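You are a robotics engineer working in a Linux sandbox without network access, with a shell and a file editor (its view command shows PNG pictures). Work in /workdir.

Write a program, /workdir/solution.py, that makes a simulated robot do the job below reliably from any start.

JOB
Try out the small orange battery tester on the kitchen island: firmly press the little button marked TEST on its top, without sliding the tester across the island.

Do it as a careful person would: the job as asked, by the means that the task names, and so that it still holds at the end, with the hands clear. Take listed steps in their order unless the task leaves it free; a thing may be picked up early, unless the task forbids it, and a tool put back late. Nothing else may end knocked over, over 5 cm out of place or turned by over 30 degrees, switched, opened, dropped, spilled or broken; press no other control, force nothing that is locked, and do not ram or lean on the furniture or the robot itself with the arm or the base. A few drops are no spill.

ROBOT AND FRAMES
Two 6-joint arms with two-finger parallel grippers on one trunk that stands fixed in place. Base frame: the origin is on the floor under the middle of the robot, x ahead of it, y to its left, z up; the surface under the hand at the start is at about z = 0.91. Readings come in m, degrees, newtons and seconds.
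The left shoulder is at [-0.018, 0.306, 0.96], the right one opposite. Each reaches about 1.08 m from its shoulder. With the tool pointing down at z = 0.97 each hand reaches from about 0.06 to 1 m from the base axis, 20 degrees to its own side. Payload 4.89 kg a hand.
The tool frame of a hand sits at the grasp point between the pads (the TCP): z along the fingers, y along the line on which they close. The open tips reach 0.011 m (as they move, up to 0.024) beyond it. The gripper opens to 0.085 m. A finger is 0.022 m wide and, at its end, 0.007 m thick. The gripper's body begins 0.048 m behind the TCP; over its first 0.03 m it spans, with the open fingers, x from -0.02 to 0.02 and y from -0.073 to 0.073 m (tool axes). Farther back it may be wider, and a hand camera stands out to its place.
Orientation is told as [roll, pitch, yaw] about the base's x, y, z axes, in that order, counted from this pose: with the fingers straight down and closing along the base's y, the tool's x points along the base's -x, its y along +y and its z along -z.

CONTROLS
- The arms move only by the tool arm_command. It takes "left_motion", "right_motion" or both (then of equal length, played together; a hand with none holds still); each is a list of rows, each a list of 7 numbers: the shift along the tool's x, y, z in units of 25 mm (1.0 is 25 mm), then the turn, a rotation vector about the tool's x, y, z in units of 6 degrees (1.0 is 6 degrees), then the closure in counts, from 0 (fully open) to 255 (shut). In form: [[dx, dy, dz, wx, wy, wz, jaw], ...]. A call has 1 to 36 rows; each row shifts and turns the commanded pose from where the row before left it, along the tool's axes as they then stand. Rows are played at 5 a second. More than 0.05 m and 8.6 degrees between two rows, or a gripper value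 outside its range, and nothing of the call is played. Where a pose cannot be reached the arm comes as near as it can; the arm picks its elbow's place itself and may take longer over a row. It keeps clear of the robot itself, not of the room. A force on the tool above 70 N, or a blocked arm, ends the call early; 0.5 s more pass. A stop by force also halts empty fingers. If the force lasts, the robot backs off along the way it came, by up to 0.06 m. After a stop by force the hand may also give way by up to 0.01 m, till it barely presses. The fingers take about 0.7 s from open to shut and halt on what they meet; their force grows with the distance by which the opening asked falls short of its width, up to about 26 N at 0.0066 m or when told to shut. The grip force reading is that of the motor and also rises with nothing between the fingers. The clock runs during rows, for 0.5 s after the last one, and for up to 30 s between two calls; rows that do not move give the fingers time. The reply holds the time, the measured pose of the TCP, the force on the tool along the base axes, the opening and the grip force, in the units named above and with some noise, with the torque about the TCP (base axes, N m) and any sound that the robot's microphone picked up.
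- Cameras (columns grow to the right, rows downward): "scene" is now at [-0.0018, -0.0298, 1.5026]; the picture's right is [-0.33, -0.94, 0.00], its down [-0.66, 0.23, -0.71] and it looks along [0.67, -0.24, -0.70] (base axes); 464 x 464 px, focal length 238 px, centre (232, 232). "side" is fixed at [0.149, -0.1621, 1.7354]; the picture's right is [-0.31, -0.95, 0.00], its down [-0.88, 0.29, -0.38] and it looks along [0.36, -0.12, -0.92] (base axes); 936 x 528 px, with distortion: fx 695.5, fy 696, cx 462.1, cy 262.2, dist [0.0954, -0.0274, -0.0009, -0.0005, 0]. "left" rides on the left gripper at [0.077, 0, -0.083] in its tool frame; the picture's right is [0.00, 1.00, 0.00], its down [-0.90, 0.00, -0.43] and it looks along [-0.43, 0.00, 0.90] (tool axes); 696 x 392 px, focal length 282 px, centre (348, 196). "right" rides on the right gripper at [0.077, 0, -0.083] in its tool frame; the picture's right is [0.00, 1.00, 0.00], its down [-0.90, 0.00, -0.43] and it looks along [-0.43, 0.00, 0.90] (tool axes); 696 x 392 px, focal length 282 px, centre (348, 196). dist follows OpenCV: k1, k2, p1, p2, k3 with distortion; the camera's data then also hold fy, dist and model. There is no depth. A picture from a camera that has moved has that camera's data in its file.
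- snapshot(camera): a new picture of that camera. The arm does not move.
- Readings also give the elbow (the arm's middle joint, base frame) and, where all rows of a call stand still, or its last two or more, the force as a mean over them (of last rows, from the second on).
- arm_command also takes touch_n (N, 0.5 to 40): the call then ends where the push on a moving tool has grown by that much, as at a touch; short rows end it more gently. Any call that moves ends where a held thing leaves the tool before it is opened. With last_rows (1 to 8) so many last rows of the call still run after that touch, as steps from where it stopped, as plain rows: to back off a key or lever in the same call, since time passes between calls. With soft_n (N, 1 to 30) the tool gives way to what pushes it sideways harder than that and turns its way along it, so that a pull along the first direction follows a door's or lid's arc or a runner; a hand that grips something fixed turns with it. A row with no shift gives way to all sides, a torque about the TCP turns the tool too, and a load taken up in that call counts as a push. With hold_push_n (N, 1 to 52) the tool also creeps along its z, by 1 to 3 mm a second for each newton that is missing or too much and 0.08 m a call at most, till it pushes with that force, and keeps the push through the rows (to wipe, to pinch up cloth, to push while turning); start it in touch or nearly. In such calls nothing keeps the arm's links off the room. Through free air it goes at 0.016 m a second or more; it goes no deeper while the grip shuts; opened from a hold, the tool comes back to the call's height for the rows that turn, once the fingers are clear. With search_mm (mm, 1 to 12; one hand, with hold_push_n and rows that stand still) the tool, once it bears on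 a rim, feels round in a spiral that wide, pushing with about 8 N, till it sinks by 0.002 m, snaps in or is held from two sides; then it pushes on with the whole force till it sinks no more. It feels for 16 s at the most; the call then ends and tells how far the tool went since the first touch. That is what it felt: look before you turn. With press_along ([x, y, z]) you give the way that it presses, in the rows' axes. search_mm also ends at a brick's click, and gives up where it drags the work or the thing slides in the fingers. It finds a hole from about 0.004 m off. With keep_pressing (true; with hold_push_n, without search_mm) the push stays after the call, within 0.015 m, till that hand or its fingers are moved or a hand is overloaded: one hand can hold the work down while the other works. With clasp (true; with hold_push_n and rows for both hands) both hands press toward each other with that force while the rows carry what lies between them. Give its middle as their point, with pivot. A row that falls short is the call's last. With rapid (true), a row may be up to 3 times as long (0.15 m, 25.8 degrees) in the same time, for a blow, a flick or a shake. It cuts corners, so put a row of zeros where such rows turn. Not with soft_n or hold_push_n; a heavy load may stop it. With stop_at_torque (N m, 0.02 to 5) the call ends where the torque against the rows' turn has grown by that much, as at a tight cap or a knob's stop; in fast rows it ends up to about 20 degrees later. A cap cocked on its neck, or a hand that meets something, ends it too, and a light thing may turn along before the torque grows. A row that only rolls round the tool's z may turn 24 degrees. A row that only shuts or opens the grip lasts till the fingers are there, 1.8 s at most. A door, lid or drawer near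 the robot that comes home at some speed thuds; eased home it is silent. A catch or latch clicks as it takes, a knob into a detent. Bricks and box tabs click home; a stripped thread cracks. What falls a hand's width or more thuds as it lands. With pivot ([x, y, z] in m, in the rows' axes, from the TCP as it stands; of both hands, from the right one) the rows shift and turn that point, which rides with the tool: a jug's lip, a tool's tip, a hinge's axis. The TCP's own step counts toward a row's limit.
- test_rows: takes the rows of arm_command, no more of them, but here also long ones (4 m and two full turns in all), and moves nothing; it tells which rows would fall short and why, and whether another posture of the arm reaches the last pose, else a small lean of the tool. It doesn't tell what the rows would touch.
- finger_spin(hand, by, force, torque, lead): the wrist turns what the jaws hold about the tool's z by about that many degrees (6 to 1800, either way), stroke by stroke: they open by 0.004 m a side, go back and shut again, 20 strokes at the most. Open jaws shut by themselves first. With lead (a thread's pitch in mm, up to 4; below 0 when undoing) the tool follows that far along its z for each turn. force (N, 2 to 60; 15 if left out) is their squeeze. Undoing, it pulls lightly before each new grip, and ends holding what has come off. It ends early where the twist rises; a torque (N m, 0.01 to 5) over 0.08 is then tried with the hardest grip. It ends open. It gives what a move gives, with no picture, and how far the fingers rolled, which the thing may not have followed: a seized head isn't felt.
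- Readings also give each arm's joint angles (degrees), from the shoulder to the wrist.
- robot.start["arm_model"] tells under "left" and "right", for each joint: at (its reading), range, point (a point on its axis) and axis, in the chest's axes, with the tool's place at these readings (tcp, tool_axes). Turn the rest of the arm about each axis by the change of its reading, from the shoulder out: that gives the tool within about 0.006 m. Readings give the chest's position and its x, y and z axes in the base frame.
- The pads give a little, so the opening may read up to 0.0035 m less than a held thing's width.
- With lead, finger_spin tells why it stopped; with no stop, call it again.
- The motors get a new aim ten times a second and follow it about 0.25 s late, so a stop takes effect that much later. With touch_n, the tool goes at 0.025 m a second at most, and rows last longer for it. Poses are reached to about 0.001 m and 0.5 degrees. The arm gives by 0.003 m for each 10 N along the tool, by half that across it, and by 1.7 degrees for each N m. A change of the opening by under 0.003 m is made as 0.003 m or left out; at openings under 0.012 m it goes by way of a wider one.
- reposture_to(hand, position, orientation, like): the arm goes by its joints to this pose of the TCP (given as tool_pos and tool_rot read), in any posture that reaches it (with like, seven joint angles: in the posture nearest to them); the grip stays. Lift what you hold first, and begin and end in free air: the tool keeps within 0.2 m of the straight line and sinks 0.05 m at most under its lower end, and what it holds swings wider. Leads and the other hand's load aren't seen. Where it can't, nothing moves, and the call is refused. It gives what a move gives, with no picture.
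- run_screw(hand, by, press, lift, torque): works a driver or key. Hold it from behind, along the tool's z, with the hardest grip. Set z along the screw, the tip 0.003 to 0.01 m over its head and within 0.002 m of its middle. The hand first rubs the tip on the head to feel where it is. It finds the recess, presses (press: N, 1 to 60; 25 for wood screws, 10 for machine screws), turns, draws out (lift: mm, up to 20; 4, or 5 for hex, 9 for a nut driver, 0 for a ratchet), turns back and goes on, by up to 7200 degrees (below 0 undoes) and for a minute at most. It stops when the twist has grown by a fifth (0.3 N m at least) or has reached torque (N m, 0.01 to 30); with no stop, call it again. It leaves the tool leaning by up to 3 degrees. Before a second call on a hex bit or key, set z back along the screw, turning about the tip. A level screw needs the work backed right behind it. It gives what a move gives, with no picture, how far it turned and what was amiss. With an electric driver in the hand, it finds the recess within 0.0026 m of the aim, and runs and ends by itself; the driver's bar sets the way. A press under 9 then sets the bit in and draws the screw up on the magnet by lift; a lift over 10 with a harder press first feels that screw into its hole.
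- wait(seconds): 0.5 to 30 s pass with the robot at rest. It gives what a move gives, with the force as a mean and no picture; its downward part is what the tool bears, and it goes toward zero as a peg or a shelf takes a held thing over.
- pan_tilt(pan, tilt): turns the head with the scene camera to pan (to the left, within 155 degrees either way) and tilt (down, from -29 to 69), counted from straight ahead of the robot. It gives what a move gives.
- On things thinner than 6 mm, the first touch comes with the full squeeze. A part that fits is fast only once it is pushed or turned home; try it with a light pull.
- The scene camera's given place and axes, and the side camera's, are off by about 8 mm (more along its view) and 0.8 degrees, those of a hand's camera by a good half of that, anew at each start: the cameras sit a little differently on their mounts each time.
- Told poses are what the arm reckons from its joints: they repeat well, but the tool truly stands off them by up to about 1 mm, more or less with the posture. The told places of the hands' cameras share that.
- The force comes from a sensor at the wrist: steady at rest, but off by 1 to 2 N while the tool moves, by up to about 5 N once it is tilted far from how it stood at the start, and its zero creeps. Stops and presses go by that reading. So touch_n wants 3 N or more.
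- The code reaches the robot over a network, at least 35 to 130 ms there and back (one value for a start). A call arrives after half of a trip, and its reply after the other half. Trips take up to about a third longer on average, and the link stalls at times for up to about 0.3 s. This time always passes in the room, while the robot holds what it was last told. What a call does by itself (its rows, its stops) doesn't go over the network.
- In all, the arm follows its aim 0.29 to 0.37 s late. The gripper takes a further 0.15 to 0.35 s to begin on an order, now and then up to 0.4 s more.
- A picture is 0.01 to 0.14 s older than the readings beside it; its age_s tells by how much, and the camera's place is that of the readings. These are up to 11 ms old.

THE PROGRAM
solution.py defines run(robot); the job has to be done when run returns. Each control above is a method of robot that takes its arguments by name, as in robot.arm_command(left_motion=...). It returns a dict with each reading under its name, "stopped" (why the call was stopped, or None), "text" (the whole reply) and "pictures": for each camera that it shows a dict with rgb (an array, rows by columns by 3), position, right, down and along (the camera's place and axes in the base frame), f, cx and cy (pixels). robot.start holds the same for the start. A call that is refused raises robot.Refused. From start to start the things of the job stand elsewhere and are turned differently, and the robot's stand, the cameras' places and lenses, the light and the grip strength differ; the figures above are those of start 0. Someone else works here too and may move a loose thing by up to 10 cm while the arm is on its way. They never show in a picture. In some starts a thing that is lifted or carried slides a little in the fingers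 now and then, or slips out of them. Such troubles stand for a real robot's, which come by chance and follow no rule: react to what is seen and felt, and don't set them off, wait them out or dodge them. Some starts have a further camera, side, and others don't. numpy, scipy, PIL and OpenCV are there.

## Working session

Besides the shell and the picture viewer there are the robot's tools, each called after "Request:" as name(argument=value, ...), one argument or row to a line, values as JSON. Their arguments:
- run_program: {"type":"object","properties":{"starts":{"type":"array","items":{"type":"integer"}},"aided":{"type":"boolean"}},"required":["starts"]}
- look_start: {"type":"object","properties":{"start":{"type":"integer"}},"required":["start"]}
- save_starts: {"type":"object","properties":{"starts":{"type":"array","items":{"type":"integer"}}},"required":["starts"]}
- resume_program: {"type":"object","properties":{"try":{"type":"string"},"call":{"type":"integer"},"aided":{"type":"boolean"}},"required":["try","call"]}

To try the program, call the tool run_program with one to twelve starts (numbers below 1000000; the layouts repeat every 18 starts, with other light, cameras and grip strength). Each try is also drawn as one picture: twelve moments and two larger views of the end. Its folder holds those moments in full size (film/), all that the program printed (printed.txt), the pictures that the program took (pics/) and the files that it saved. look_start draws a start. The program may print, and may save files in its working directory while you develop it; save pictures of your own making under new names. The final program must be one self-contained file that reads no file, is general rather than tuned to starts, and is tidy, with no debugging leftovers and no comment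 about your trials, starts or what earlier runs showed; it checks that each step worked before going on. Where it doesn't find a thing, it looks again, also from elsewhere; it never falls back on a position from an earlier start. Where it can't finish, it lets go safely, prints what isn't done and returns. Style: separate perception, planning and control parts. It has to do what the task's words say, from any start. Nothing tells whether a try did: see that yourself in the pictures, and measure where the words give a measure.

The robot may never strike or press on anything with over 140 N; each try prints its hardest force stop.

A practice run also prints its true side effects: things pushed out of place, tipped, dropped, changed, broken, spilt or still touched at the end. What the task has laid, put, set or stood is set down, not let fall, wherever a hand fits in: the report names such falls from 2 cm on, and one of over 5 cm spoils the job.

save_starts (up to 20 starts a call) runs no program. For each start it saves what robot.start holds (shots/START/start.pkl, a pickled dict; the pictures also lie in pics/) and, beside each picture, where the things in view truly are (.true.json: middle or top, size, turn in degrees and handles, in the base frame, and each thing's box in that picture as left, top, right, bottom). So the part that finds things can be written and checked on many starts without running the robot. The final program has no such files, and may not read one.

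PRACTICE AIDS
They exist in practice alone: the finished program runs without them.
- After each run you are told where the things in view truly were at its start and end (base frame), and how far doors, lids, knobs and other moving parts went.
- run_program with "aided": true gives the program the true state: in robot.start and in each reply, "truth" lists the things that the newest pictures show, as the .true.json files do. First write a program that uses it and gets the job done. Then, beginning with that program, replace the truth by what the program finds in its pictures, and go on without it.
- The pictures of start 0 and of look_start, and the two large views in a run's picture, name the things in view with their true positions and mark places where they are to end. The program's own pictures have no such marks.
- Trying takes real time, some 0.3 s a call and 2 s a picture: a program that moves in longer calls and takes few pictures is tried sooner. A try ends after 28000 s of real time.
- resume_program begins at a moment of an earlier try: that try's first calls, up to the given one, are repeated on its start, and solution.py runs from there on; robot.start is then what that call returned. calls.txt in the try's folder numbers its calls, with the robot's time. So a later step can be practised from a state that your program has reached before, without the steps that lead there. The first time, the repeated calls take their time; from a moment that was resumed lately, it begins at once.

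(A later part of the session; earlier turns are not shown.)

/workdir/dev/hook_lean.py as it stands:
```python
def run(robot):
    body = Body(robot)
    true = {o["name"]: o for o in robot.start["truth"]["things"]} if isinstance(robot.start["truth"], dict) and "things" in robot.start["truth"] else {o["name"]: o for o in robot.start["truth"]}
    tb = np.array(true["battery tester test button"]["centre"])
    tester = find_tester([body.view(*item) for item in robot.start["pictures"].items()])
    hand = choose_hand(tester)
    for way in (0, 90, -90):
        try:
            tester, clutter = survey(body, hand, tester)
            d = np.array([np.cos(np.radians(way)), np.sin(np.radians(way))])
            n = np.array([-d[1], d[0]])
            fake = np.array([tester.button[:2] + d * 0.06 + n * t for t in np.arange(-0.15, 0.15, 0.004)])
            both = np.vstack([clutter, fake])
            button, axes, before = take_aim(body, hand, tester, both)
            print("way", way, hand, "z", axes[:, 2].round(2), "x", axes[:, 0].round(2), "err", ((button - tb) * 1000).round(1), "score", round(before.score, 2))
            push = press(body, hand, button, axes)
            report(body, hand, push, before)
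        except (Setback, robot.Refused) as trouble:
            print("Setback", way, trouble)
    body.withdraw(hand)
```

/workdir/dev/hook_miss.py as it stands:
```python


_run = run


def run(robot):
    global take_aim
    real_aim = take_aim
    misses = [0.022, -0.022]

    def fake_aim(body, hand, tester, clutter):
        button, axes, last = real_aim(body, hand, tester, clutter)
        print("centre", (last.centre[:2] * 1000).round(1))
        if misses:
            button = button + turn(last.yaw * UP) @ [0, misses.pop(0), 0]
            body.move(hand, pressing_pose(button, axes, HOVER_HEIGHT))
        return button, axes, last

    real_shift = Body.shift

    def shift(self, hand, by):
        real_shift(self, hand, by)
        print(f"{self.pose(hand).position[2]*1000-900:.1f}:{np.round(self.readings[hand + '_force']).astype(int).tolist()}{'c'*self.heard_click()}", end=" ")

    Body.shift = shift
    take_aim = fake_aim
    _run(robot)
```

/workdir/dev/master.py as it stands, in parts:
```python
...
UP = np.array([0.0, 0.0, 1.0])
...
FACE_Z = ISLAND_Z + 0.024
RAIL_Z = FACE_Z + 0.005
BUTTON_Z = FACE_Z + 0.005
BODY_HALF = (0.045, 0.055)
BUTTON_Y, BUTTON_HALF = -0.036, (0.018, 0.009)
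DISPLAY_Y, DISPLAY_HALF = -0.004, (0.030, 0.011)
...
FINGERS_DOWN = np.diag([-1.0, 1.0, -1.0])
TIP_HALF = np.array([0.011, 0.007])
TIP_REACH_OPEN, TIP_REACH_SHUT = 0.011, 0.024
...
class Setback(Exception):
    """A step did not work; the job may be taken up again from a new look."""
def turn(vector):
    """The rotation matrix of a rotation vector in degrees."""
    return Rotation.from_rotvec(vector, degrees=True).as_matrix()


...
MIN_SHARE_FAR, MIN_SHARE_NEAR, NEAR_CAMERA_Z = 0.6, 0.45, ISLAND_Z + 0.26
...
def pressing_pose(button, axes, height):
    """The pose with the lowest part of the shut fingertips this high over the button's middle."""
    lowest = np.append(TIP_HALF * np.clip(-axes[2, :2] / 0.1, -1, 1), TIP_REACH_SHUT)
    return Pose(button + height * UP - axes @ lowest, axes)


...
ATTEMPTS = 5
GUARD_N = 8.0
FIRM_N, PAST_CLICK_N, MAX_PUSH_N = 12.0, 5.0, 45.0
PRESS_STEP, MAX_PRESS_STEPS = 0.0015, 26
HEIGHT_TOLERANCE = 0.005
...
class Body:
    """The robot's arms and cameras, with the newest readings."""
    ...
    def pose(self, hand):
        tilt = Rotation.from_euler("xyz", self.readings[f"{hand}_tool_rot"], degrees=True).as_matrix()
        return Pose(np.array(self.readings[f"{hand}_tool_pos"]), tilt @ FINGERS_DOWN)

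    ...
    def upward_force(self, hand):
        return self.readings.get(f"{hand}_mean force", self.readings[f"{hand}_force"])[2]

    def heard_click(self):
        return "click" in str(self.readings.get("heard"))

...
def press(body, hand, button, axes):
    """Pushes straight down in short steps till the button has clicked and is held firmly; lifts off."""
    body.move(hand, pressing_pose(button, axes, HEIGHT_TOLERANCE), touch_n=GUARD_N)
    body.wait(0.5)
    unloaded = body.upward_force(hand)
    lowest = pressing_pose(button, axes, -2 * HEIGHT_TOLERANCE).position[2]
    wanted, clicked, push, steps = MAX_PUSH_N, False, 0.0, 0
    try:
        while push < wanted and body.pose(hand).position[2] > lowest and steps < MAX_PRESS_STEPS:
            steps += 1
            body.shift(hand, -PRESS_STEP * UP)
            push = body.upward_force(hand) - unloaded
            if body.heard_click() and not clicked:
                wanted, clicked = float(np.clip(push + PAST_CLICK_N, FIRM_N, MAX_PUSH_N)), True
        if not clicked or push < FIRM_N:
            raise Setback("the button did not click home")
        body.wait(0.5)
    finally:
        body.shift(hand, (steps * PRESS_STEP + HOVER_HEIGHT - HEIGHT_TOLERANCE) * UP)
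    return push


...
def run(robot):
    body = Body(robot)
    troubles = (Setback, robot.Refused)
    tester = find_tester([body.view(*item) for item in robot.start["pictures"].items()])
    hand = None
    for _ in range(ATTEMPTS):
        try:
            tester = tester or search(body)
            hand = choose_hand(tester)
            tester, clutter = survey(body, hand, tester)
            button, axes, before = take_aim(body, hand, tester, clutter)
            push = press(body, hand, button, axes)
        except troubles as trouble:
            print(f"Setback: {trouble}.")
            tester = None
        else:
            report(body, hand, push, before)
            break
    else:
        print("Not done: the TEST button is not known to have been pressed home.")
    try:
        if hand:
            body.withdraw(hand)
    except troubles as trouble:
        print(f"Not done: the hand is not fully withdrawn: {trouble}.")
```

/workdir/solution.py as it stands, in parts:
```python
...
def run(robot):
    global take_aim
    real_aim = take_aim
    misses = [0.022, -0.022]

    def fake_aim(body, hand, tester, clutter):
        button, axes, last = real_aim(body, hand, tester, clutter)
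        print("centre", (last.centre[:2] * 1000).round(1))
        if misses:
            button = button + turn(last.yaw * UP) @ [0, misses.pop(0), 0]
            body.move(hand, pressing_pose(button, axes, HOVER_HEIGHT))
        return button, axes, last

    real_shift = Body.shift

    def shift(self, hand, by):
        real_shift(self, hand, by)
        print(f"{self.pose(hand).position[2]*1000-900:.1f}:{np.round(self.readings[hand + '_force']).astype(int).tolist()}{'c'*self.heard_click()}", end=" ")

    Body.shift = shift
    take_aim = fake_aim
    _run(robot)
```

```bash
cd /workdir && cp dev/master.py solution.py && python3 - <<'EOF'
import json,glob
print({tuple(o['foot_top_z']) for s in range(36) for o in json.load(open(f'shots/{s}/pics/000_scene.true.json'))['things'] if o['name']=='battery tester'})
EOF
ls runs/006_start0; sed -n 20,42p runs/006_start0/calls.txt | cut -c1-260; for r in runs/005_*; do grep -h "DBG [0-9]*\.[0-9]:" $r/printed.txt; done
```

```text
{(0.91, 0.947)}
calls.txt
film
film.png
pics
printed.txt
solution.py
20 47.1 s arm_command
21 48.5 s arm_command
22 49.9 s arm_command
23 51.3 s arm_command
24 52.7 s arm_command
25 54.1 s arm_command
26 55.5 s arm_command
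27 56.6 s wait
28 58.3 s arm_command
29 58.4 s snapshot
30 60.2 s arm_command
31 62.8 s arm_command
32 64.0 s arm_command
33 66.6 s arm_command
34 66.8 s snapshot
35 70.8 s arm_command
36 81.5 s arm_command
37 81.7 s snapshot
38 85.5 s arm_command
39 85.7 s snapshot
40 88.7 s arm_command
41 88.8 s snapshot
42 93.8 s arm_command
DBG 66.8:-0.3 64.5:0.1 63.9:0.3 62.2:1.5 60.7:2.2c 60.0:2.9 59.8:5.0 59.7:7.8 59.6:12.7 [-1.3, -1.3, 13.0]
DBG 66.2:-0.1 64.9:-0.1 62.8:-0.2 62.4:1.2 61.4:2.4 60.0:3.4c 59.7:4.9 59.6:9.6 59.5:12.2 [-2.1, 1.5, 12.9]
DBG 66.6:0.1 65.6:0.0 63.8:0.0 62.7:0.2 61.2:1.8 60.1:2.5c 59.7:5.0 59.7:8.3 59.6:13.5 [-2.2, -1.1, 14.2]
DBG 66.8:-0.1 64.8:-0.0 63.6:0.0 62.5:1.7 61.0:2.8 60.4:3.6c 59.8:6.0 59.7:9.4 59.7:11.8 59.6:15.7 [-2.6, -2.0, 16.4]
DBG 67.0:0.4 65.1:0.4 63.9:0.3 62.4:1.8 61.2:2.8 60.5:3.7c 59.4:5.3 59.3:8.3 59.2:13.3 [-2.5, 1.3, 13.8]
DBG 65.5:0.4 64.6:0.4 62.8:0.7 62.0:1.9 60.6:2.4c 59.6:3.6 59.5:8.1 59.5:11.1 59.4:13.6 [-2.2, -1.8, 13.8]
DBG 66.4:0.4 65.3:0.2 63.3:0.6 62.6:1.6 61.2:2.1c 60.1:2.9 60.0:5.6 59.9:10.2 59.9:12.7 [-2.1, -1.2, 12.7]
DBG 66.7:0.4 65.6:0.2 63.7:0.1 62.9:0.6 61.7:2.0 60.5:3.2c 59.8:6.7 59.8:8.7 59.7:13.7 [-2.2, 1.1, 13.8]
```

```bash
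cd /workdir && python3 - <<'EOF'
s=open('solution.py').read()
old=s[s.index('    lowest = pressing_pose(button, axes, -2 * HEIGHT_TOLERANCE)'):s.index('        if not clicked or push < FIRM_N:')]
new='''    home_z = pressing_pose(button, axes, -BUTTON_TRAVEL).position[2]
    wanted, clicked, push, steps = MAX_PUSH_N, False, 0.0, 0
    try:
        while push < wanted and steps < MAX_PRESS_STEPS:
            steps += 1
            body.shift(hand, -PRESS_STEP * UP)
            push = body.upward_force(hand) - unloaded
            if body.heard_click() and not clicked:
                wanted, clicked = float(np.clip(push + PAST_CLICK_N, FIRM_N, MAX_PUSH_N)), True
            too_deep = home_z - body.pose(hand).position[2]
            if too_deep > (PRESS_STEP if push > BEARING_N and not clicked else HEIGHT_TOLERANCE):
                raise Setback("the fingertips went down beside the button")
'''
s=s.replace(old,new)
s=s.replace("BUTTON_Z = FACE_Z + 0.005\n","BUTTON_Z = FACE_Z + 0.005\nBUTTON_TRAVEL = 0.003\n")
s=s.replace("GUARD_N = 8.0\n","GUARD_N, BEARING_N = 8.0, 4.5\n")
open('solution.py','w').write(s)
EOF
cp solution.py dev/master.py; cat dev/master.py dev/hook_miss.py > solution.py
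```

```text
(no output)
```

Request:
run_program(
  starts=[0,5],
  aided=true,
)

```text
start 0: the program ran to its end; ended at 184 s after 92 calls; force stops 0; side effects: none; picture: runs/009_start0/film.png
truly, at the start (base frame, m): battery tester test button middle [0.489, -0.23, 0.936], slid to -0.0 (shut 0.0, open 0.003); battery tester middle [0.482, -0.195, 0.928], turned 12.0 degrees; battery tester bay spring contact middle [0.454, -0.168, 0.941], slid to -0.0 (shut 0.0, open 0.006); lid middle [0.63, -0.59, 1.096], turned 90.0 degrees; drinking bottle middle [0.63, -0.59, 1.007], turned 90.0 degrees
truly, at the end (base frame, m): battery tester test button middle [0.489, -0.23, 0.936], slid to -0.0 (shut 0.0, open 0.003); battery tester middle [0.482, -0.195, 0.928], turned 12.0 degrees; ball cap middle [0.659, 0.394, 1.158], turned 110.0 degrees; folded fleece middle [0.65, 0.41, 1.013], turned 90.0 degrees; battery tester bay spring contact middle [0.454, -0.168, 0.941], slid to -0.0 (shut 0.0, open 0.006); wicker basket middle [0.65, 0.43, 0.99], turned 90.0 degrees
truly, parts that move: battery tester test button slides from 0 (shut) to 3 (open) mm: -0 at the start, -0 to 3 on the way, -0 at the end; battery tester bay spring contact slides from 0 (shut) to 6 (open) mm: -0 at the start, -0 to -0 on the way, -0 at the end; island drawers top drawer slides from 0 (shut) to 420 (open) mm: 0 at the start, 0 to 0 on the way, 0 at the end
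centre [ 477.8 -195.2]
67.1:[-1, 0, 0] 65.3:[0, -1, 1] 64.1:[0, 0, 0] 62.0:[0, 0, 0] 61.1:[0, 0, 0] 59.1:[0, 0, 0] 58.1:[0, 0, 0] 57.2:[-1, 0, 3] 57.2:[-1, 0, 6] 83.3:[0, 0, 0] Setback: the fingertips went down beside the button.
centre [ 477.8 -195.4]
65.9:[0, 0, 1] 65.0:[0, 0, 0] 62.8:[0, 0, 0] 61.8:[0, 0, 0] 60.1:[1, 0, 0] 58.8:[0, 0, 0] 57.7:[1, 0, 0] 57.2:[0, 0, 4] 57.2:[-1, 0, 7] 82.4:[0, 0, 0] Setback: the fingertips went down beside the button.
centre [ 478.  -195.2]
66.5:[0, 0, 0] 64.7:[0, 0, 1] 63.5:[0, 0, 1] 62.0:[1, 0, 2] 60.7:[0, 0, 3] 59.8:[0, 0, 4]c 59.2:[-1, 0, 7] 59.1:[-1, -1, 9] 59.0:[-2, -1, 14] 82.7:[0, 0, 0] The TEST button clicked and was held down with 13 N.
The tester stayed in place.

start 5: the program ran to its end; ended at 167 s after 90 calls; force stops 0; side effects: none; picture: runs/009_start5/film.png
truly, at the start (base frame, m): battery tester test button middle [0.406, -0.167, 0.936], slid to -0.0 (shut 0.0, open 0.003); battery tester middle [0.399, -0.202, 0.928], turned 169.0 degrees; lid middle [0.58, -0.59, 1.096], turned 90.0 degrees; drinking bottle middle [0.58, -0.59, 1.007], turned 90.0 degrees; battery tester bay spring contact middle [0.415, -0.237, 0.941], slid to -0.0 (shut 0.0, open 0.006); folded fleece middle [0.6, 0.41, 1.013], turned 90.0 degrees; island baking cabinet drawer middle [0.434, 0.28, 0.773], slid to 0.0 (shut 0.0, open 0.42); wicker basket middle [0.6, 0.43, 0.99], turned 90.0 degrees
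truly, at the end (base frame, m): battery tester test button middle [0.406, -0.167, 0.936], slid to -0.0 (shut 0.0, open 0.003); battery tester middle [0.399, -0.202, 0.928], turned 169.0 degrees; ball cap middle [0.609, 0.394, 1.158], turned 110.0 degrees; folded fleece middle [0.6, 0.41, 1.013], turned 90.0 degrees; wicker basket middle [0.6, 0.43, 0.99], turned 90.0 degrees; battery tester bay spring contact middle [0.415, -0.237, 0.941], slid to -0.0 (shut 0.0, open 0.006)
truly, parts that move: battery tester test button slides from 0 (shut) to 3 (open) mm: -0 at the start, -0 to 3 on the way, -0 at the end; battery tester bay spring contact slides from 0 (shut) to 6 (open) mm: -0 at the start, -0 to -0 on the way, -0 at the end; island baking cabinet drawer slides from 0 (shut) to 420 (open) mm: 0 at the start, 0 to 0 on the way, 0 at the end; island drawers top drawer slides from 0 (shut) to 420 (open) mm: 0 at the start, 0 to 0 on the way, 0 at the end
centre [ 398.4 -208.8]
65.9:[0, -1, 0] 65.0:[0, -1, 0] 62.6:[0, 0, 0] 61.6:[0, 0, 1] 59.8:[0, -1, 1] 58.7:[0, 0, 1] 57.5:[-1, -1, 4] 57.5:[-2, -2, 6] 82.8:[-1, 0, 0] Setback: the fingertips went down beside the button.
centre [ 398.3 -209.2]
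66.9:[0, 0, 1] 64.7:[0, 0, 1] 63.5:[0, 0, 1] 61.5:[0, -1, 1] 60.5:[0, 0, 0] 58.5:[0, 0, 1] 57.6:[0, 0, 1] 57.6:[-1, -1, 6] 82.6:[0, -1, 0] Setback: the fingertips went down beside the button.
centre [ 398.4 -209. ]
67.0:[0, 0, 1] 64.9:[0, 0, 1] 63.8:[0, 0, 1] 62.2:[-1, 0, 2] 60.6:[0, 0, 2]c 59.5:[0, 0, 4] 59.5:[-1, 0, 6] 59.4:[-2, -1, 9] 59.3:[-3, -1, 14] 83.0:[0, 0, 0] The TEST button clicked and was held down with 13 N.
The tester stayed in place.
```

```bash
cd /workdir && python3 - <<'EOF'
h=open('dev/hook_lean.py').read()
h=h.replace('''    for way in (0, 90, -90):''','''    real_shift = Body.shift

    def shift(self, hand, by):
        real_shift(self, hand, by)
        print(f"{(state['home']-self.pose(hand).position[2])*1000:.1f}:{self.readings[hand + '_force'][2]:.0f}{'c'*self.heard_click()}", end=" ")

    Body.shift = shift
    state = {}
    for way in (0, 90, -90):''').replace('''            push = press(''','''            state["home"] = pressing_pose(button, axes, -BUTTON_TRAVEL).position[2]
            push = press(''')
open('dev/hook_lean.py','w').write(h)
EOF
cat dev/master.py dev/hook_lean.py > solution.py
```

```text
(no output)
```

Request:
run_program(
  starts=[1,4,13],
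  aided=true,
)

```text
start 1: the program ran to its end; ended at 172 s after 90 calls; force stops 0; side effects: none; picture: runs/010_start1/film.png
truly, at the start (base frame, m): battery tester test button middle [0.405, 0.239, 0.936], slid to -0.0 (shut 0.0, open 0.003); battery tester middle [0.436, 0.221, 0.928], turned -120.0 degrees; ball cap middle [0.659, 0.444, 1.158], turned 110.0 degrees; battery tester bay spring contact middle [0.475, 0.224, 0.941], slid to -0.0 (shut 0.0, open 0.006); folded fleece middle [0.65, 0.46, 1.013], turned 90.0 degrees; wicker basket middle [0.65, 0.48, 0.99], turned 90.0 degrees; island baking cabinet drawer middle [0.484, 0.33, 0.773], slid to 0.0 (shut 0.0, open 0.42)
truly, at the end (base frame, m): battery tester test button middle [0.405, 0.239, 0.936], slid to -0.0 (shut 0.0, open 0.003); battery tester middle [0.436, 0.221, 0.928], turned -120.0 degrees; battery tester bay spring contact middle [0.475, 0.224, 0.941], slid to -0.0 (shut 0.0, open 0.006); drinking bottle middle [0.63, -0.54, 1.007], turned 90.0 degrees; ball cap middle [0.659, 0.444, 1.158], turned 110.0 degrees; folded fleece middle [0.65, 0.46, 1.013], turned 90.0 degrees
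truly, parts that move: battery tester test button slides from 0 (shut) to 3 (open) mm: -0 at the start, -0 to 3 on the way, -0 at the end; battery tester bay spring contact slides from 0 (shut) to 6 (open) mm: -0 at the start, -0 to -0 on the way, -0 at the end; island baking cabinet drawer slides from 0 (shut) to 420 (open) mm: 0 at the start, 0 to 0 on the way, 0 at the end
way 0 left z [ 0.3  -0.3  -0.91] x [-0.51 -0.85  0.12] err [ 2.3 -0.6  3. ] score 0.87
-7.4:1 -5.3:1 -4.3:0 -2.0:0 -1.5:1 -0.1:3 1.0:4c 2.6:5 2.8:8 3.0:11 3.1:14 -22.7:-0 The TEST button clicked and was held down with 13 N.
The tester stayed in place.
way 90 left z [ 0.    0.42 -0.91] x [-0.49 -0.79 -0.37] err [-0.2  2.3  3. ] score 0.85
-6.5:1 -5.2:1 -3.4:1 -2.3:1 -0.9:3 0.4:4c 1.2:4 1.9:8 2.1:12 2.2:15 -22.7:0 The TEST button clicked and was held down with 14 N.
The tester stayed in place.
way -90 left z [ 0.   -0.42 -0.91] x [ 0.5   0.79 -0.37] err [0.9 0.9 3. ] score 0.86
-5.9:1 -5.0:0 -3.0:1 -2.0:1 -0.6:3 0.6:4c 1.8:6 2.0:9 2.1:12 2.2:18 -21.7:0 The TEST button clicked and was held down with 17 N.
The tester stayed in place.

start 4: the program ran to its end; ended at 170 s after 88 calls; force stops 0; side effects: none; picture: runs/010_start4/film.png
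truly, at the start (base frame, m): battery tester test button middle [0.389, -0.324, 0.936], slid to -0.0 (shut 0.0, open 0.003); battery tester middle [0.425, -0.321, 0.928], turned -86.0 degrees; lid middle [0.68, -0.49, 1.096], turned 90.0 degrees; drinking bottle middle [0.68, -0.49, 1.007], turned 90.0 degrees; battery tester bay spring contact middle [0.455, -0.297, 0.941], slid to -0.0 (shut 0.0, open 0.006)
truly, at the end (base frame, m): battery tester test button middle [0.389, -0.324, 0.936], slid to -0.0 (shut 0.0, open 0.003); battery tester middle [0.425, -0.321, 0.928], turned -86.0 degrees; battery tester bay spring contact middle [0.455, -0.297, 0.941], slid to -0.0 (shut 0.0, open 0.006); folded fleece middle [0.7, 0.51, 1.013], turned 90.0 degrees; lid middle [0.68, -0.49, 1.096], turned 90.0 degrees; wicker basket middle [0.7, 0.53, 0.99], turned 90.0 degrees
truly, parts that move: battery tester test button slides from 0 (shut) to 3 (open) mm: -0 at the start, -0 to 3 on the way, -0 at the end; battery tester bay spring contact slides from 0 (shut) to 6 (open) mm: -0 at the start, -0 to -0 on the way, -0 at the end; island drawers top drawer slides from 0 (shut) to 420 (open) mm: 0 at the start, 0 to 0 on the way, 0 at the end
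way 0 right z [ 0.42  0.   -0.91] x [-0.07  1.   -0.03] err [-0.4 -0.8  3. ] score 0.88
-5.8:0 -4.8:1 -2.8:1 -1.9:0 -0.4:2 0.6:4 1.5:4c 2.9:7 3.0:8 3.3:13 -22.2:0 The TEST button clicked and was held down with 12 N.
The tester stayed in place.
way 90 right z [ 0.    0.42 -0.91] x [ 0.09 -0.9  -0.42] err [ 0.5 -0.6  3. ] score 0.83
-6.5:-0 -5.4:0 -3.6:-0 -2.5:0 -1.1:3 -0.2:3 0.9:5c 1.0:8 1.1:12 1.2:18 -22.9:-1 The TEST button clicked and was held down with 17 N.
The tester stayed in place.
way -90 right z [ 0.   -0.42 -0.91] x [-0.1   0.9  -0.42] err [ 0.1 -0.9  3. ] score 0.85
-6.0:0 -4.9:0 -3.0:0 -1.9:2 -0.9:4 0.1:4c 1.2:7 1.2:10 1.4:15 -22.2:0 The TEST button clicked and was held down with 14 N.
The tester stayed in place.

start 13: the program ran to its end; ended at 165 s after 93 calls; force stops 0; side effects: none; picture: runs/010_start13/film.png
truly, at the start (base frame, m): battery tester test button middle [0.687, -0.014, 0.936], slid to -0.0 (shut 0.0, open 0.003); battery tester middle [0.687, -0.05, 0.928], turned 180.0 degrees; lid middle [0.63, -0.54, 1.096], turned 90.0 degrees; battery tester bay spring contact middle [0.709, -0.082, 0.941], slid to -0.0 (shut 0.0, open 0.006); drinking bottle middle [0.63, -0.54, 1.007], turned 90.0 degrees; island drawers top drawer middle [0.484, -0.351, 0.773], slid to 0.0 (shut 0.0, open 0.42); ball cap middle [0.659, 0.444, 1.158], turned 110.0 degrees; folded fleece middle [0.65, 0.46, 1.013], turned 90.0 degrees
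truly, at the end (base frame, m): battery tester test button middle [0.687, -0.014, 0.936], slid to -0.0 (shut 0.0, open 0.003); battery tester middle [0.687, -0.05, 0.928], turned 180.0 degrees; ball cap middle [0.659, 0.444, 1.158], turned 110.0 degrees; folded fleece middle [0.65, 0.46, 1.013], turned 90.0 degrees; battery tester bay spring contact middle [0.709, -0.082, 0.941], slid to -0.0 (shut 0.0, open 0.006); wicker basket middle [0.65, 0.48, 0.99], turned 90.0 degrees; tote lid middle [1.02, -0.02, 1.282], turned 90.0 degrees
truly, parts that move: battery tester test button slides from 0 (shut) to 3 (open) mm: -0 at the start, -0 to 3 on the way, -0 at the end; battery tester bay spring contact slides from 0 (shut) to 6 (open) mm: -0 at the start, -0 to -0 on the way, -0 at the end; island drawers top drawer slides from 0 (shut) to 420 (open) mm: 0 at the start, 0 to 0 on the way, 0 at the end; island baking cabinet drawer slides from 0 (shut) to 420 (open) mm: 0 at the start, 0 to 0 on the way, 0 at the end
way 0 right z [ 0.42  0.   -0.91] x [-0.91 -0.02 -0.42] err [-0.8 -0.8  3. ] score 0.87
-7.3:-1 -5.3:-0 -4.2:-1 -2.6:0 -1.3:1 -0.1:2c 0.5:3 0.6:6 0.7:7 0.8:11 0.8:13 -22.7:-1 The TEST button clicked and was held down with 13 N.
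The tester stayed in place.
way 90 right z [ 0.    0.42 -0.91] x [-1.   -0.01 -0.01] err [-1.2  0.5  3. ] score 0.92
-7.7:1 -5.4:1 -4.6:0 -2.3:0 -1.5:1 0.1:2 1.4:3c 1.7:4 2.0:7 2.6:9 2.7:12 2.9:15 -23.1:1 The TEST button clicked and was held down with 15 N.
The tester stayed in place.
way -90 right z [ 0.   -0.42 -0.91] x [-1.   -0.01  0.  ] err [-2.3 -1.7  3. ] score 0.9
-6.9:0 -4.9:0 -3.8:0 -1.9:0 -1.2:1 0.3:2c 1.6:3 1.8:5 2.5:9 2.6:11 2.7:13 -23.1:-0 The TEST button clicked and was held down with 13 N.
The tester stayed in place.
```

```bash
cd /workdir && sed -i 's/^TIP_HALF = np.array(\[0.011, 0.007\])/TIP_END_HALF = np.array([0.010, 0.003])/; s/np.append(TIP_HALF \*/np.append(TIP_END_HALF */' dev/master.py && grep -n TIP_END_HALF dev/master.py && cat dev/master.py dev/hook_lean.py > solution.py
```

```text
35:TIP_END_HALF = np.array([0.010, 0.003])
284:    lowest = np.append(TIP_END_HALF * np.clip(-axes[2, :2] / 0.1, -1, 1), TIP_REACH_SHUT)
```

Request:
run_program(
  starts=[1,4,13],
  aided=true,
)

```text
start 1: the program ran to its end; ended at 166 s after 86 calls; force stops 0; side effects: none; picture: runs/011_start1/film.png
truly, at the start (base frame, m): battery tester test button middle [0.405, 0.239, 0.936], slid to -0.0 (shut 0.0, open 0.003); battery tester middle [0.436, 0.221, 0.928], turned -120.0 degrees; ball cap middle [0.659, 0.444, 1.158], turned 110.0 degrees; battery tester bay spring contact middle [0.475, 0.224, 0.941], slid to -0.0 (shut 0.0, open 0.006); folded fleece middle [0.65, 0.46, 1.013], turned 90.0 degrees; wicker basket middle [0.65, 0.48, 0.99], turned 90.0 degrees; island baking cabinet drawer middle [0.484, 0.33, 0.773], slid to 0.0 (shut 0.0, open 0.42)
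truly, at the end (base frame, m): battery tester test button middle [0.405, 0.239, 0.936], slid to -0.0 (shut 0.0, open 0.003); battery tester middle [0.436, 0.221, 0.928], turned -120.0 degrees; battery tester bay spring contact middle [0.475, 0.224, 0.941], slid to -0.0 (shut 0.0, open 0.006); drinking bottle middle [0.63, -0.54, 1.007], turned 90.0 degrees; ball cap middle [0.659, 0.444, 1.158], turned 110.0 degrees; folded fleece middle [0.65, 0.46, 1.013], turned 90.0 degrees
truly, parts that move: battery tester test button slides from 0 (shut) to 3 (open) mm: -0 at the start, -0 to 3 on the way, -0 at the end; battery tester bay spring contact slides from 0 (shut) to 6 (open) mm: -0 at the start, -0 to -0 on the way, -0 at the end; island baking cabinet drawer slides from 0 (shut) to 420 (open) mm: 0 at the start, 0 to 0 on the way, 0 at the end
way 0 left z [ 0.42  0.   -0.91] x [-0.45 -0.87 -0.21] err [1.9 0.7 3. ] score 0.84
-6.9:0 -4.6:0 -3.8:1 -2.3:2 -1.0:4 -0.3:4c 0.7:7 0.9:8 1.1:13 -22.6:-0 The TEST button clicked and was held down with 13 N.
The tester stayed in place.
way 90 left z [ 0.    0.42 -0.91] x [-0.49 -0.79 -0.37] err [0.1 2.  3. ] score 0.85
-5.6:0 -4.6:1 -3.0:2 -1.6:3 -0.4:4c 0.3:4 0.6:9 0.7:12 0.8:18 -22.0:0 The TEST button clicked and was held down with 17 N.
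The tester stayed in place.
way -90 left z [ 0.   -0.42 -0.91] x [ 0.49  0.79 -0.37] err [1.  0.9 3. ] score 0.86
-5.9:1 -5.0:1 -3.3:2 -2.4:3 -1.1:4 -0.0:4c 0.5:8 0.7:13 0.8:16 -22.2:-0 The TEST button clicked and was held down with 14 N.
The tester stayed in place.

start 4: the program ran to its end; ended at 168 s after 86 calls; force stops 0; side effects: none; picture: runs/011_start4/film.png
truly, at the start (base frame, m): battery tester test button middle [0.389, -0.324, 0.936], slid to -0.0 (shut 0.0, open 0.003); battery tester middle [0.425, -0.321, 0.928], turned -86.0 degrees; lid middle [0.68, -0.49, 1.096], turned 90.0 degrees; drinking bottle middle [0.68, -0.49, 1.007], turned 90.0 degrees; battery tester bay spring contact middle [0.455, -0.297, 0.941], slid to -0.0 (shut 0.0, open 0.006)
truly, at the end (base frame, m): battery tester test button middle [0.389, -0.324, 0.936], slid to -0.0 (shut 0.0, open 0.003); battery tester middle [0.425, -0.321, 0.928], turned -86.0 degrees; battery tester bay spring contact middle [0.455, -0.297, 0.941], slid to -0.0 (shut 0.0, open 0.006); folded fleece middle [0.7, 0.51, 1.013], turned 90.0 degrees; lid middle [0.68, -0.49, 1.096], turned 90.0 degrees; wicker basket middle [0.7, 0.53, 0.99], turned 90.0 degrees
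truly, parts that move: battery tester test button slides from 0 (shut) to 3 (open) mm: -0 at the start, -0 to 3 on the way, -0 at the end; battery tester bay spring contact slides from 0 (shut) to 6 (open) mm: -0 at the start, -0 to -0 on the way, -0 at the end; island drawers top drawer slides from 0 (shut) to 420 (open) mm: 0 at the start, 0 to 0 on the way, 0 at the end
way 0 right z [ 0.42  0.   -0.91] x [-0.07  1.   -0.03] err [-0.7 -0.9  3. ] score 0.87
-6.3:0 -5.2:0 -3.4:0 -2.9:2 -1.6:3 -0.3:4c 1.0:6 1.2:7 1.4:10 1.7:15 -22.6:-0 The TEST button clicked and was held down with 14 N.
The tester stayed in place.
way 90 right z [ 0.    0.42 -0.91] x [ 0.08 -0.9  -0.42] err [-0.2 -0.5  3. ] score 0.84
-5.9:0 -4.7:0 -3.0:1 -2.3:2 -1.1:4 0.5:5c 0.6:9 0.7:12 -22.2:-1 The TEST button clicked and was held down with 12 N.
The tester stayed in place.
way -90 right z [ 0.   -0.42 -0.91] x [-0.08  0.9  -0.42] err [-0.1 -1.2  3. ] score 0.85
-6.4:0 -5.4:0 -3.2:1 -2.7:2 -1.5:4 -0.2:4c 0.7:8 0.8:12 0.9:15 -23.0:0 The TEST button clicked and was held down with 14 N.
The tester stayed in place.

start 13: the program ran to its end; ended at 160 s after 88 calls; force stops 0; side effects: none; picture: runs/011_start13/film.png
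truly, at the start (base frame, m): battery tester test button middle [0.687, -0.014, 0.936], slid to -0.0 (shut 0.0, open 0.003); battery tester middle [0.687, -0.05, 0.928], turned 180.0 degrees; lid middle [0.63, -0.54, 1.096], turned 90.0 degrees; battery tester bay spring contact middle [0.709, -0.082, 0.941], slid to -0.0 (shut 0.0, open 0.006); drinking bottle middle [0.63, -0.54, 1.007], turned 90.0 degrees; island drawers top drawer middle [0.484, -0.351, 0.773], slid to 0.0 (shut 0.0, open 0.42); ball cap middle [0.659, 0.444, 1.158], turned 110.0 degrees; folded fleece middle [0.65, 0.46, 1.013], turned 90.0 degrees
truly, at the end (base frame, m): battery tester test button middle [0.687, -0.014, 0.936], slid to -0.0 (shut 0.0, open 0.003); battery tester middle [0.687, -0.05, 0.928], turned 180.0 degrees; ball cap middle [0.659, 0.444, 1.158], turned 110.0 degrees; folded fleece middle [0.65, 0.46, 1.013], turned 90.0 degrees; battery tester bay spring contact middle [0.709, -0.082, 0.941], slid to -0.0 (shut 0.0, open 0.006); wicker basket middle [0.65, 0.48, 0.99], turned 90.0 degrees
truly, parts that move: battery tester test button slides from 0 (shut) to 3 (open) mm: -0 at the start, -0 to 3 on the way, -0 at the end; battery tester bay spring contact slides from 0 (shut) to 6 (open) mm: -0 at the start, -0 to -0 on the way, -0 at the end; island drawers top drawer slides from 0 (shut) to 420 (open) mm: 0 at the start, 0 to 0 on the way, 0 at the end; island baking cabinet drawer slides from 0 (shut) to 420 (open) mm: 0 at the start, 0 to 0 on the way, 0 at the end
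way 0 right z [ 0.42  0.   -0.91] x [-0.91 -0.01 -0.42] err [-0.6 -1.   3. ] score 0.87
-5.9:-1 -4.7:-1 -2.9:0 -1.5:1 -0.1:2c 0.2:4 0.3:6 0.4:8 0.4:12 -22.1:-1 The TEST button clicked and was held down with 12 N.
The tester stayed in place.
way 90 right z [ 0.    0.42 -0.91] x [-1.   -0.01 -0.  ] err [-1.1  0.6  3. ] score 0.92
-5.9:1 -4.9:1 -3.5:1 -2.3:2 -0.8:3c -0.1:4 0.3:7 0.7:9 0.9:11 1.0:13 -22.7:0 The TEST button clicked and was held down with 12 N.
The tester stayed in place.
way -90 right z [ 0.   -0.42 -0.91] x [-1. -0.  0.] err [-1.6 -1.6  3. ] score 0.9
-5.8:0 -4.9:0 -2.9:1 -2.1:2 -0.6:2c 0.1:4 0.4:6 0.7:9 0.8:11 1.0:16 -22.9:-0 The TEST button clicked and was held down with 14 N.
The tester stayed in place.
```

```bash
cd /workdir && cp dev/master.py solution.py && sed -n 60,200p solution.py && sed -n '/^def sight/,$p' solution.py; awk 'length>110{print FILENAME": "FNR": "length}' solution.py; python3 -m pyflakes solution.py 2>/dev/null
```

```text
# ---------------------------------------------------------------- perception

MIN_ROOM_CAMERA_SCORE, MIN_HAND_CAMERA_SCORE = 0.6, 0.7
MIN_SHARE_FAR, MIN_SHARE_NEAR, NEAR_CAMERA_Z = 0.6, 0.45, ISLAND_Z + 0.26
CELL = 0.004


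def project(camera, points):
    """The pixels (column, row) of points; those outside the lens's field go far off the picture."""
    rays = points - camera["position"]
    depth = rays @ camera["along"]
    x = rays @ camera["right"] / np.maximum(depth, 1e-3)
    y = rays @ camera["down"] / np.maximum(depth, 1e-3)
    seen = depth > 1e-3
    if camera.get("dist") is not None:
        k1, k2, p1, p2, k3 = camera["dist"]
        r2 = x * x + y * y
        seen &= r2 < 1.5 * (camera["cx"] ** 2 + camera["cy"] ** 2) / camera["f"] ** 2
        radial = 1 + r2 * (k1 + r2 * (k2 + r2 * k3))
        x, y = (x * radial + 2 * p1 * x * y + p2 * (r2 + 2 * x * x),
                y * radial + 2 * p2 * x * y + p1 * (r2 + 2 * y * y))
    pixels = np.stack([camera["cx"] + camera["f"] * x,
                       camera["cy"] + camera.get("fy", camera["f"]) * y], axis=-1)
    return np.where(seen[..., None], pixels, -1e4)


def level_grid(xs, ys, z):
    x, y = np.meshgrid(xs, ys, indexing="ij")
    return np.stack([x, y, np.full_like(x, z)], axis=-1)


def within(points, middle_y, half):
    """Which points, in the tester's frame, lie in a rectangle on its centre line."""
    return (np.abs(points[..., 0]) < half[0]) & (np.abs(points[..., 1] - middle_y) < half[1])


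def face_pattern():
    """Points on and around the tester, in its frame: how each stands out from it, and whether it is orange."""
    points = level_grid(np.arange(-0.059, 0.06, 0.002), np.arange(-0.0695, 0.071, 0.002), FACE_Z)
    face = within(points, 0, np.subtract(BODY_HALF, 0.0025))
    around = ~within(points, 0, np.add(BODY_HALF, 0.005))
    button = within(points, BUTTON_Y, BUTTON_HALF)
    rails = within(points, BAY_Y, BAY_HALF) & ~within(points, BAY_Y, BAY_INNER_HALF)
    orange = face & ~button & ~rails & ~within(points, DISPLAY_Y, DISPLAY_HALF)
    points[button, 2] = BUTTON_Z
    points[rails, 2] = RAIL_Z
    points, orange = points[face | around], orange[face | around]
    outward = points[:, :2] - np.clip(points[:, :2], np.negative(BODY_HALF), BODY_HALF)
    return points, outward, orange.astype(float)


PATTERN_POINTS, PATTERN_OUTWARD, PATTERN_ORANGE = face_pattern()


def finger_mask(camera, opening):
    """The pixels of a hand camera's picture that the gripper may cover."""
    mounted = {**camera, **CAMERA_MOUNT}
    reach = np.interp(opening, [0.0, MAX_OPENING], [TIP_REACH_SHUT, TIP_REACH_OPEN]) + 0.003
    inner = opening / 2 - 0.005
    mask = np.zeros(camera["rgb"].shape[:2], np.uint8)
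    for side in (-1, 1):
        tip = [[x, side * y, reach] for x in (-0.013, 0.013) for y in (inner, inner + 0.022)]
        root = [[x, side * y, -0.05] for x in (-0.02, 0.02) for y in (inner / 2, 0.052 + opening / 3)]
        outline = project(mounted, np.array(tip + root)).astype(np.int32)
        cv2.fillConvexPoly(mask, cv2.convexHull(outline), 1)
    mask[-20:] = 1
    return mask > 0


class View:
    """How orange and how pale a picture is. For a hand's camera, opening is that of its fingers."""

    def __init__(self, camera, opening=None):
        self.camera = camera
        self.min_score = MIN_ROOM_CAMERA_SCORE if opening is None else MIN_HAND_CAMERA_SCORE
        self.min_share = MIN_SHARE_NEAR if camera["position"][2] < NEAR_CAMERA_Z else MIN_SHARE_FAR
        red, green, blue = np.moveaxis(camera["rgb"].astype(np.float32), -1, 0)
        tint = (red - 2 * green + blue) / (red + green + blue + 60)
        orange = np.clip((tint - np.median(tint)) / 0.15, 0, 1)
        hidden = False if opening is None else finger_mask(camera, opening)
        self.orange = np.where(hidden, np.nan, cv2.GaussianBlur(orange, (0, 0), 0.8))
        self.pale = np.where(hidden, np.nan, np.minimum(red, blue))

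    def sample(self, image, points):
        """The image's values at these places; NaN where they are not in view."""
        pixels = project(self.camera, points)
        return ndimage.map_coordinates(image, [pixels[..., 1], pixels[..., 0]], order=1, cval=np.nan)


def orange_patches(view):
    """The middles of the orange patches at the island's height that are about the tester's size."""
    grid = level_grid(np.arange(0.15, 1.05, CELL), np.arange(-0.9, 0.9, CELL), FACE_Z)
    values = view.sample(view.orange, grid)
    middles = []
    for level in (0.5, 0.3, 0.15):
        orange = ndimage.binary_fill_holes(ndimage.binary_closing(values > level, iterations=2))
        labels, _ = ndimage.label(ndimage.binary_opening(orange, iterations=2))
        shares = np.bincount(labels.ravel()) * CELL ** 2 / (4 * np.prod(BODY_HALF))
        for label in np.flatnonzero((shares > 0.3) & (shares < 2.5)):
            middle = grid[labels == label].mean(axis=0)
            if all(gap(middle, known) > 0.012 for known in middles):
                middles.append(middle)
    return middles


def pattern_score(view, x, y, yaw):
    """The correlation of the picture with the tester's face at this place and turn."""
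    axes, origin = turn(yaw * UP), np.array([x, y, 0.0])
    to_eye = (view.camera["position"] - origin) @ axes - PATTERN_POINTS
    before_wall = np.sum(PATTERN_OUTWARD * to_eye[:, :2], axis=1) > 0
    points = PATTERN_POINTS - np.outer(before_wall, (FACE_Z - ISLAND_Z) * UP)
    values = view.sample(view.orange, origin + points @ axes.T)
    seen = np.isfinite(values)
    if seen.mean() < view.min_share:
        return 0.0
    a, b = values[seen] - values[seen].mean(), PATTERN_ORANGE[seen] - PATTERN_ORANGE[seen].mean()
    return float(a @ b / (np.linalg.norm(a) * np.linalg.norm(b) + 1e-9))


def fit_tester(view, guess):
    """The best fit of the tester's face near a place, refined from each quarter of a turn."""
    def misfit(trial):
        x_mm, y_mm, yaw = trial
        return -pattern_score(view, x_mm / 1000, y_mm / 1000, yaw)

    def refine(trial):
        options = {"initial_simplex": trial + np.vstack([np.zeros(3), 4 * np.eye(3)]), "xatol": 0.05}
        return optimize.minimize(misfit, trial, method="Nelder-Mead", options=options)

    def trials(quarter):
        shifts = (-18, -9, 0, 9, 18)
        return [np.array([guess[0] * 1000 + dx, guess[1] * 1000 + dy, 90 * quarter + yaw])
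                for dx in shifts for dy in shifts for yaw in range(0, 90, 15)]

    best = min((refine(min(trials(quarter), key=misfit)) for quarter in range(4)), key=lambda fit: fit.fun)
    centre, yaw = np.append(best.x[:2] / 1000, 0.0), float(best.x[2])
    button = centre + turn(yaw * UP) @ [0.0, BUTTON_Y, BUTTON_Z]
    return Sighting(centre, yaw, button, view.camera["position"], float(-best.fun))


def sight(body, hand, earlier, tolerance):
    """A sighting by this hand's camera that agrees with an earlier one, and the view that gave it."""
    for _ in range(2):
        view = body.look(hand)
        tester = find_tester([view])
        if tester and gap(tester.button, earlier.button) <= tolerance:
            return tester, view
    raise Setback("the hand's camera does not show the tester where it was")


def search(body):
    """Looks for the tester with the arms out of the way: with the head, then with each hand."""
    for hand in SIDE:
        body.travel(hand, parking_pose(hand))
    for pan, tilt in HEAD_VIEWS:
        body.turn_head(pan, tilt)
        tester = find_tester([body.look("scene")])
        if tester:
            return tester
    for hand in SIDE:
        body.set_jaw(hand, OPEN)
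        for x, y in HAND_VIEWS:
            body.travel(hand, high_pose(hand, (x, SIDE[hand] * y)))
            tester = find_tester([body.look(hand)])
            if tester:
                return tester
        body.travel(hand, parking_pose(hand))
    raise Setback("the tester is nowhere to be seen")


def survey(body, hand, tester):
    """Gets the other hand out of the way and looks at the tester and its surroundings from above."""
    other = "right" if hand == "left" else "left"
    if SIDE[other] * body.pose(other).position[1] < PARKING_Y - 0.02:
        body.travel(other, parking_pose(other))
    body.travel(hand, overview_pose(hand, tester))
    body.set_jaw(hand, OPEN)
    tester, view = sight(body, hand, tester, OVERVIEW_TOLERANCE)
    return tester, find_clutter(view, tester)


def take_aim(body, hand, tester, clutter):
    """Brings the shut fingertips over the button; returns its place, the tool's axes and a last sighting."""
    axes, aside = choose_axes(hand, tester, clutter)
    body.set_jaw(hand, SHUT)

    def look_closely(look_axes, earlier, tolerance):
        body.move(hand, pointing_pose(tester.button, look_axes), touch_n=GUARD_N)
        return sight(body, hand, earlier, tolerance)[0], body.pose(hand)

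    first, _ = look_closely(axes, tester, MAX_CAMERA_OFFSET)
    turned, turned_pose = look_closely(aside, tester, MAX_CAMERA_OFFSET)
    close, close_pose = look_closely(axes, first, SAME_VIEW_TOLERANCE)
    button, offset = cancel_camera_offset([(turned, turned_pose), (close, close_pose)])
    if offset > MAX_CAMERA_OFFSET:
        raise Setback("the looks at the tester disagree")
    body.move(hand, pressing_pose(button, axes, HOVER_HEIGHT), touch_n=GUARD_N)
    last, _ = sight(body, hand, close, NEARER_VIEW_TOLERANCE)
    return button, axes, last


def press(body, hand, button, axes):
    """Pushes straight down in short steps till the button has clicked and is held firmly; lifts off."""
    body.move(hand, pressing_pose(button, axes, HEIGHT_TOLERANCE), touch_n=GUARD_N)
    body.wait(0.5)
    unloaded = body.upward_force(hand)
    home_z = pressing_pose(button, axes, -BUTTON_TRAVEL).position[2]
    wanted, clicked, push, steps = MAX_PUSH_N, False, 0.0, 0
    try:
        while push < wanted and steps < MAX_PRESS_STEPS:
            steps += 1
            body.shift(hand, -PRESS_STEP * UP)
            push = body.upward_force(hand) - unloaded
            if body.heard_click() and not clicked:
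                wanted, clicked = float(np.clip(push + PAST_CLICK_N, FIRM_N, MAX_PUSH_N)), True
            too_deep = home_z - body.pose(hand).position[2]
            if too_deep > (PRESS_STEP if push > BEARING_N and not clicked else HEIGHT_TOLERANCE):
                raise Setback("the fingertips went down beside the button")
        if not clicked or push < FIRM_N:
            raise Setback("the button did not click home")
        body.wait(0.5)
    finally:
        body.shift(hand, (steps * PRESS_STEP + HOVER_HEIGHT - HEIGHT_TOLERANCE) * UP)
    return push


def report(body, hand, push, before):
    """Tells how the press went and whether the tester stayed in its place."""
    print(f"The TEST button clicked and was held down with {push:.0f} N.")
    after = find_tester([body.look(hand)])
    if after is None:
        print("Not checked: whether the tester stayed in place; the hand's camera does not show it.")
    elif gap(after.centre, before.centre) > SAME_VIEW_TOLERANCE:
        print(f"Not as asked: the tester has moved by {1000 * gap(after.centre, before.centre):.0f} mm.")
    else:
        print("The tester stayed in place.")


def run(robot):
    body = Body(robot)
    troubles = (Setback, robot.Refused)
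    tester = find_tester([body.view(*item) for item in robot.start["pictures"].items()])
    hand = None
    for _ in range(ATTEMPTS):
        try:
            tester = tester or search(body)
            hand = choose_hand(tester)
            tester, clutter = survey(body, hand, tester)
            button, axes, before = take_aim(body, hand, tester, clutter)
            push = press(body, hand, button, axes)
        except troubles as trouble:
            print(f"Setback: {trouble}.")
            tester = None
        else:
            report(body, hand, push, before)
            break
    else:
        print("Not done: the TEST button is not known to have been pressed home.")
    try:
        if hand:
            body.withdraw(hand)
    except troubles as trouble:
        print(f"Not done: the hand is not fully withdrawn: {trouble}.")
solution.py: 98: 111
```

```bash
cd /workdir && python3 - <<'EOF'
s=open('solution.py').read()
s=s.replace('''MIN_SHARE_FAR, MIN_SHARE_NEAR, NEAR''','''# How much of the tester has to be in view; close up, the fingers hide more of it.
MIN_SHARE_FAR, MIN_SHARE_NEAR, NEAR''')
s=s.replace('''"""Points on and around the tester, in its frame: how each stands out from it, and whether it is orange."""''','''"""Points on and around the tester in its frame, their offsets from its outline, and which are orange."""''')
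s=s.replace('''    """The correlation of the picture with the tester's face at this place and turn."""''','''    """The correlation of the picture with the tester's face at this place and turn.

    Points beside the tester on the camera's side are lowered to the island, clear of its orange wall.
    """''')
s=s.replace('''            if too_deep > (PRESS_STEP if push > BEARING_N and not clicked else HEIGHT_TOLERANCE):
''','''            bears_without_click = push > BEARING_N and not clicked
            if too_deep > HEIGHT_TOLERANCE or (too_deep > PRESS_STEP and bears_without_click):
''')
open('solution.py','w').write(s)
EOF
awk 'length>110{print FILENAME": "FNR": "length}' solution.py; python3 -c "import solution"; cp solution.py dev/master.py; grep -n "truth\|DBG\|open(" solution.py; md5sum solution.py
```

```text
8498cf3b8ade5ef67fbdbb4eab7f86e0  solution.py
```

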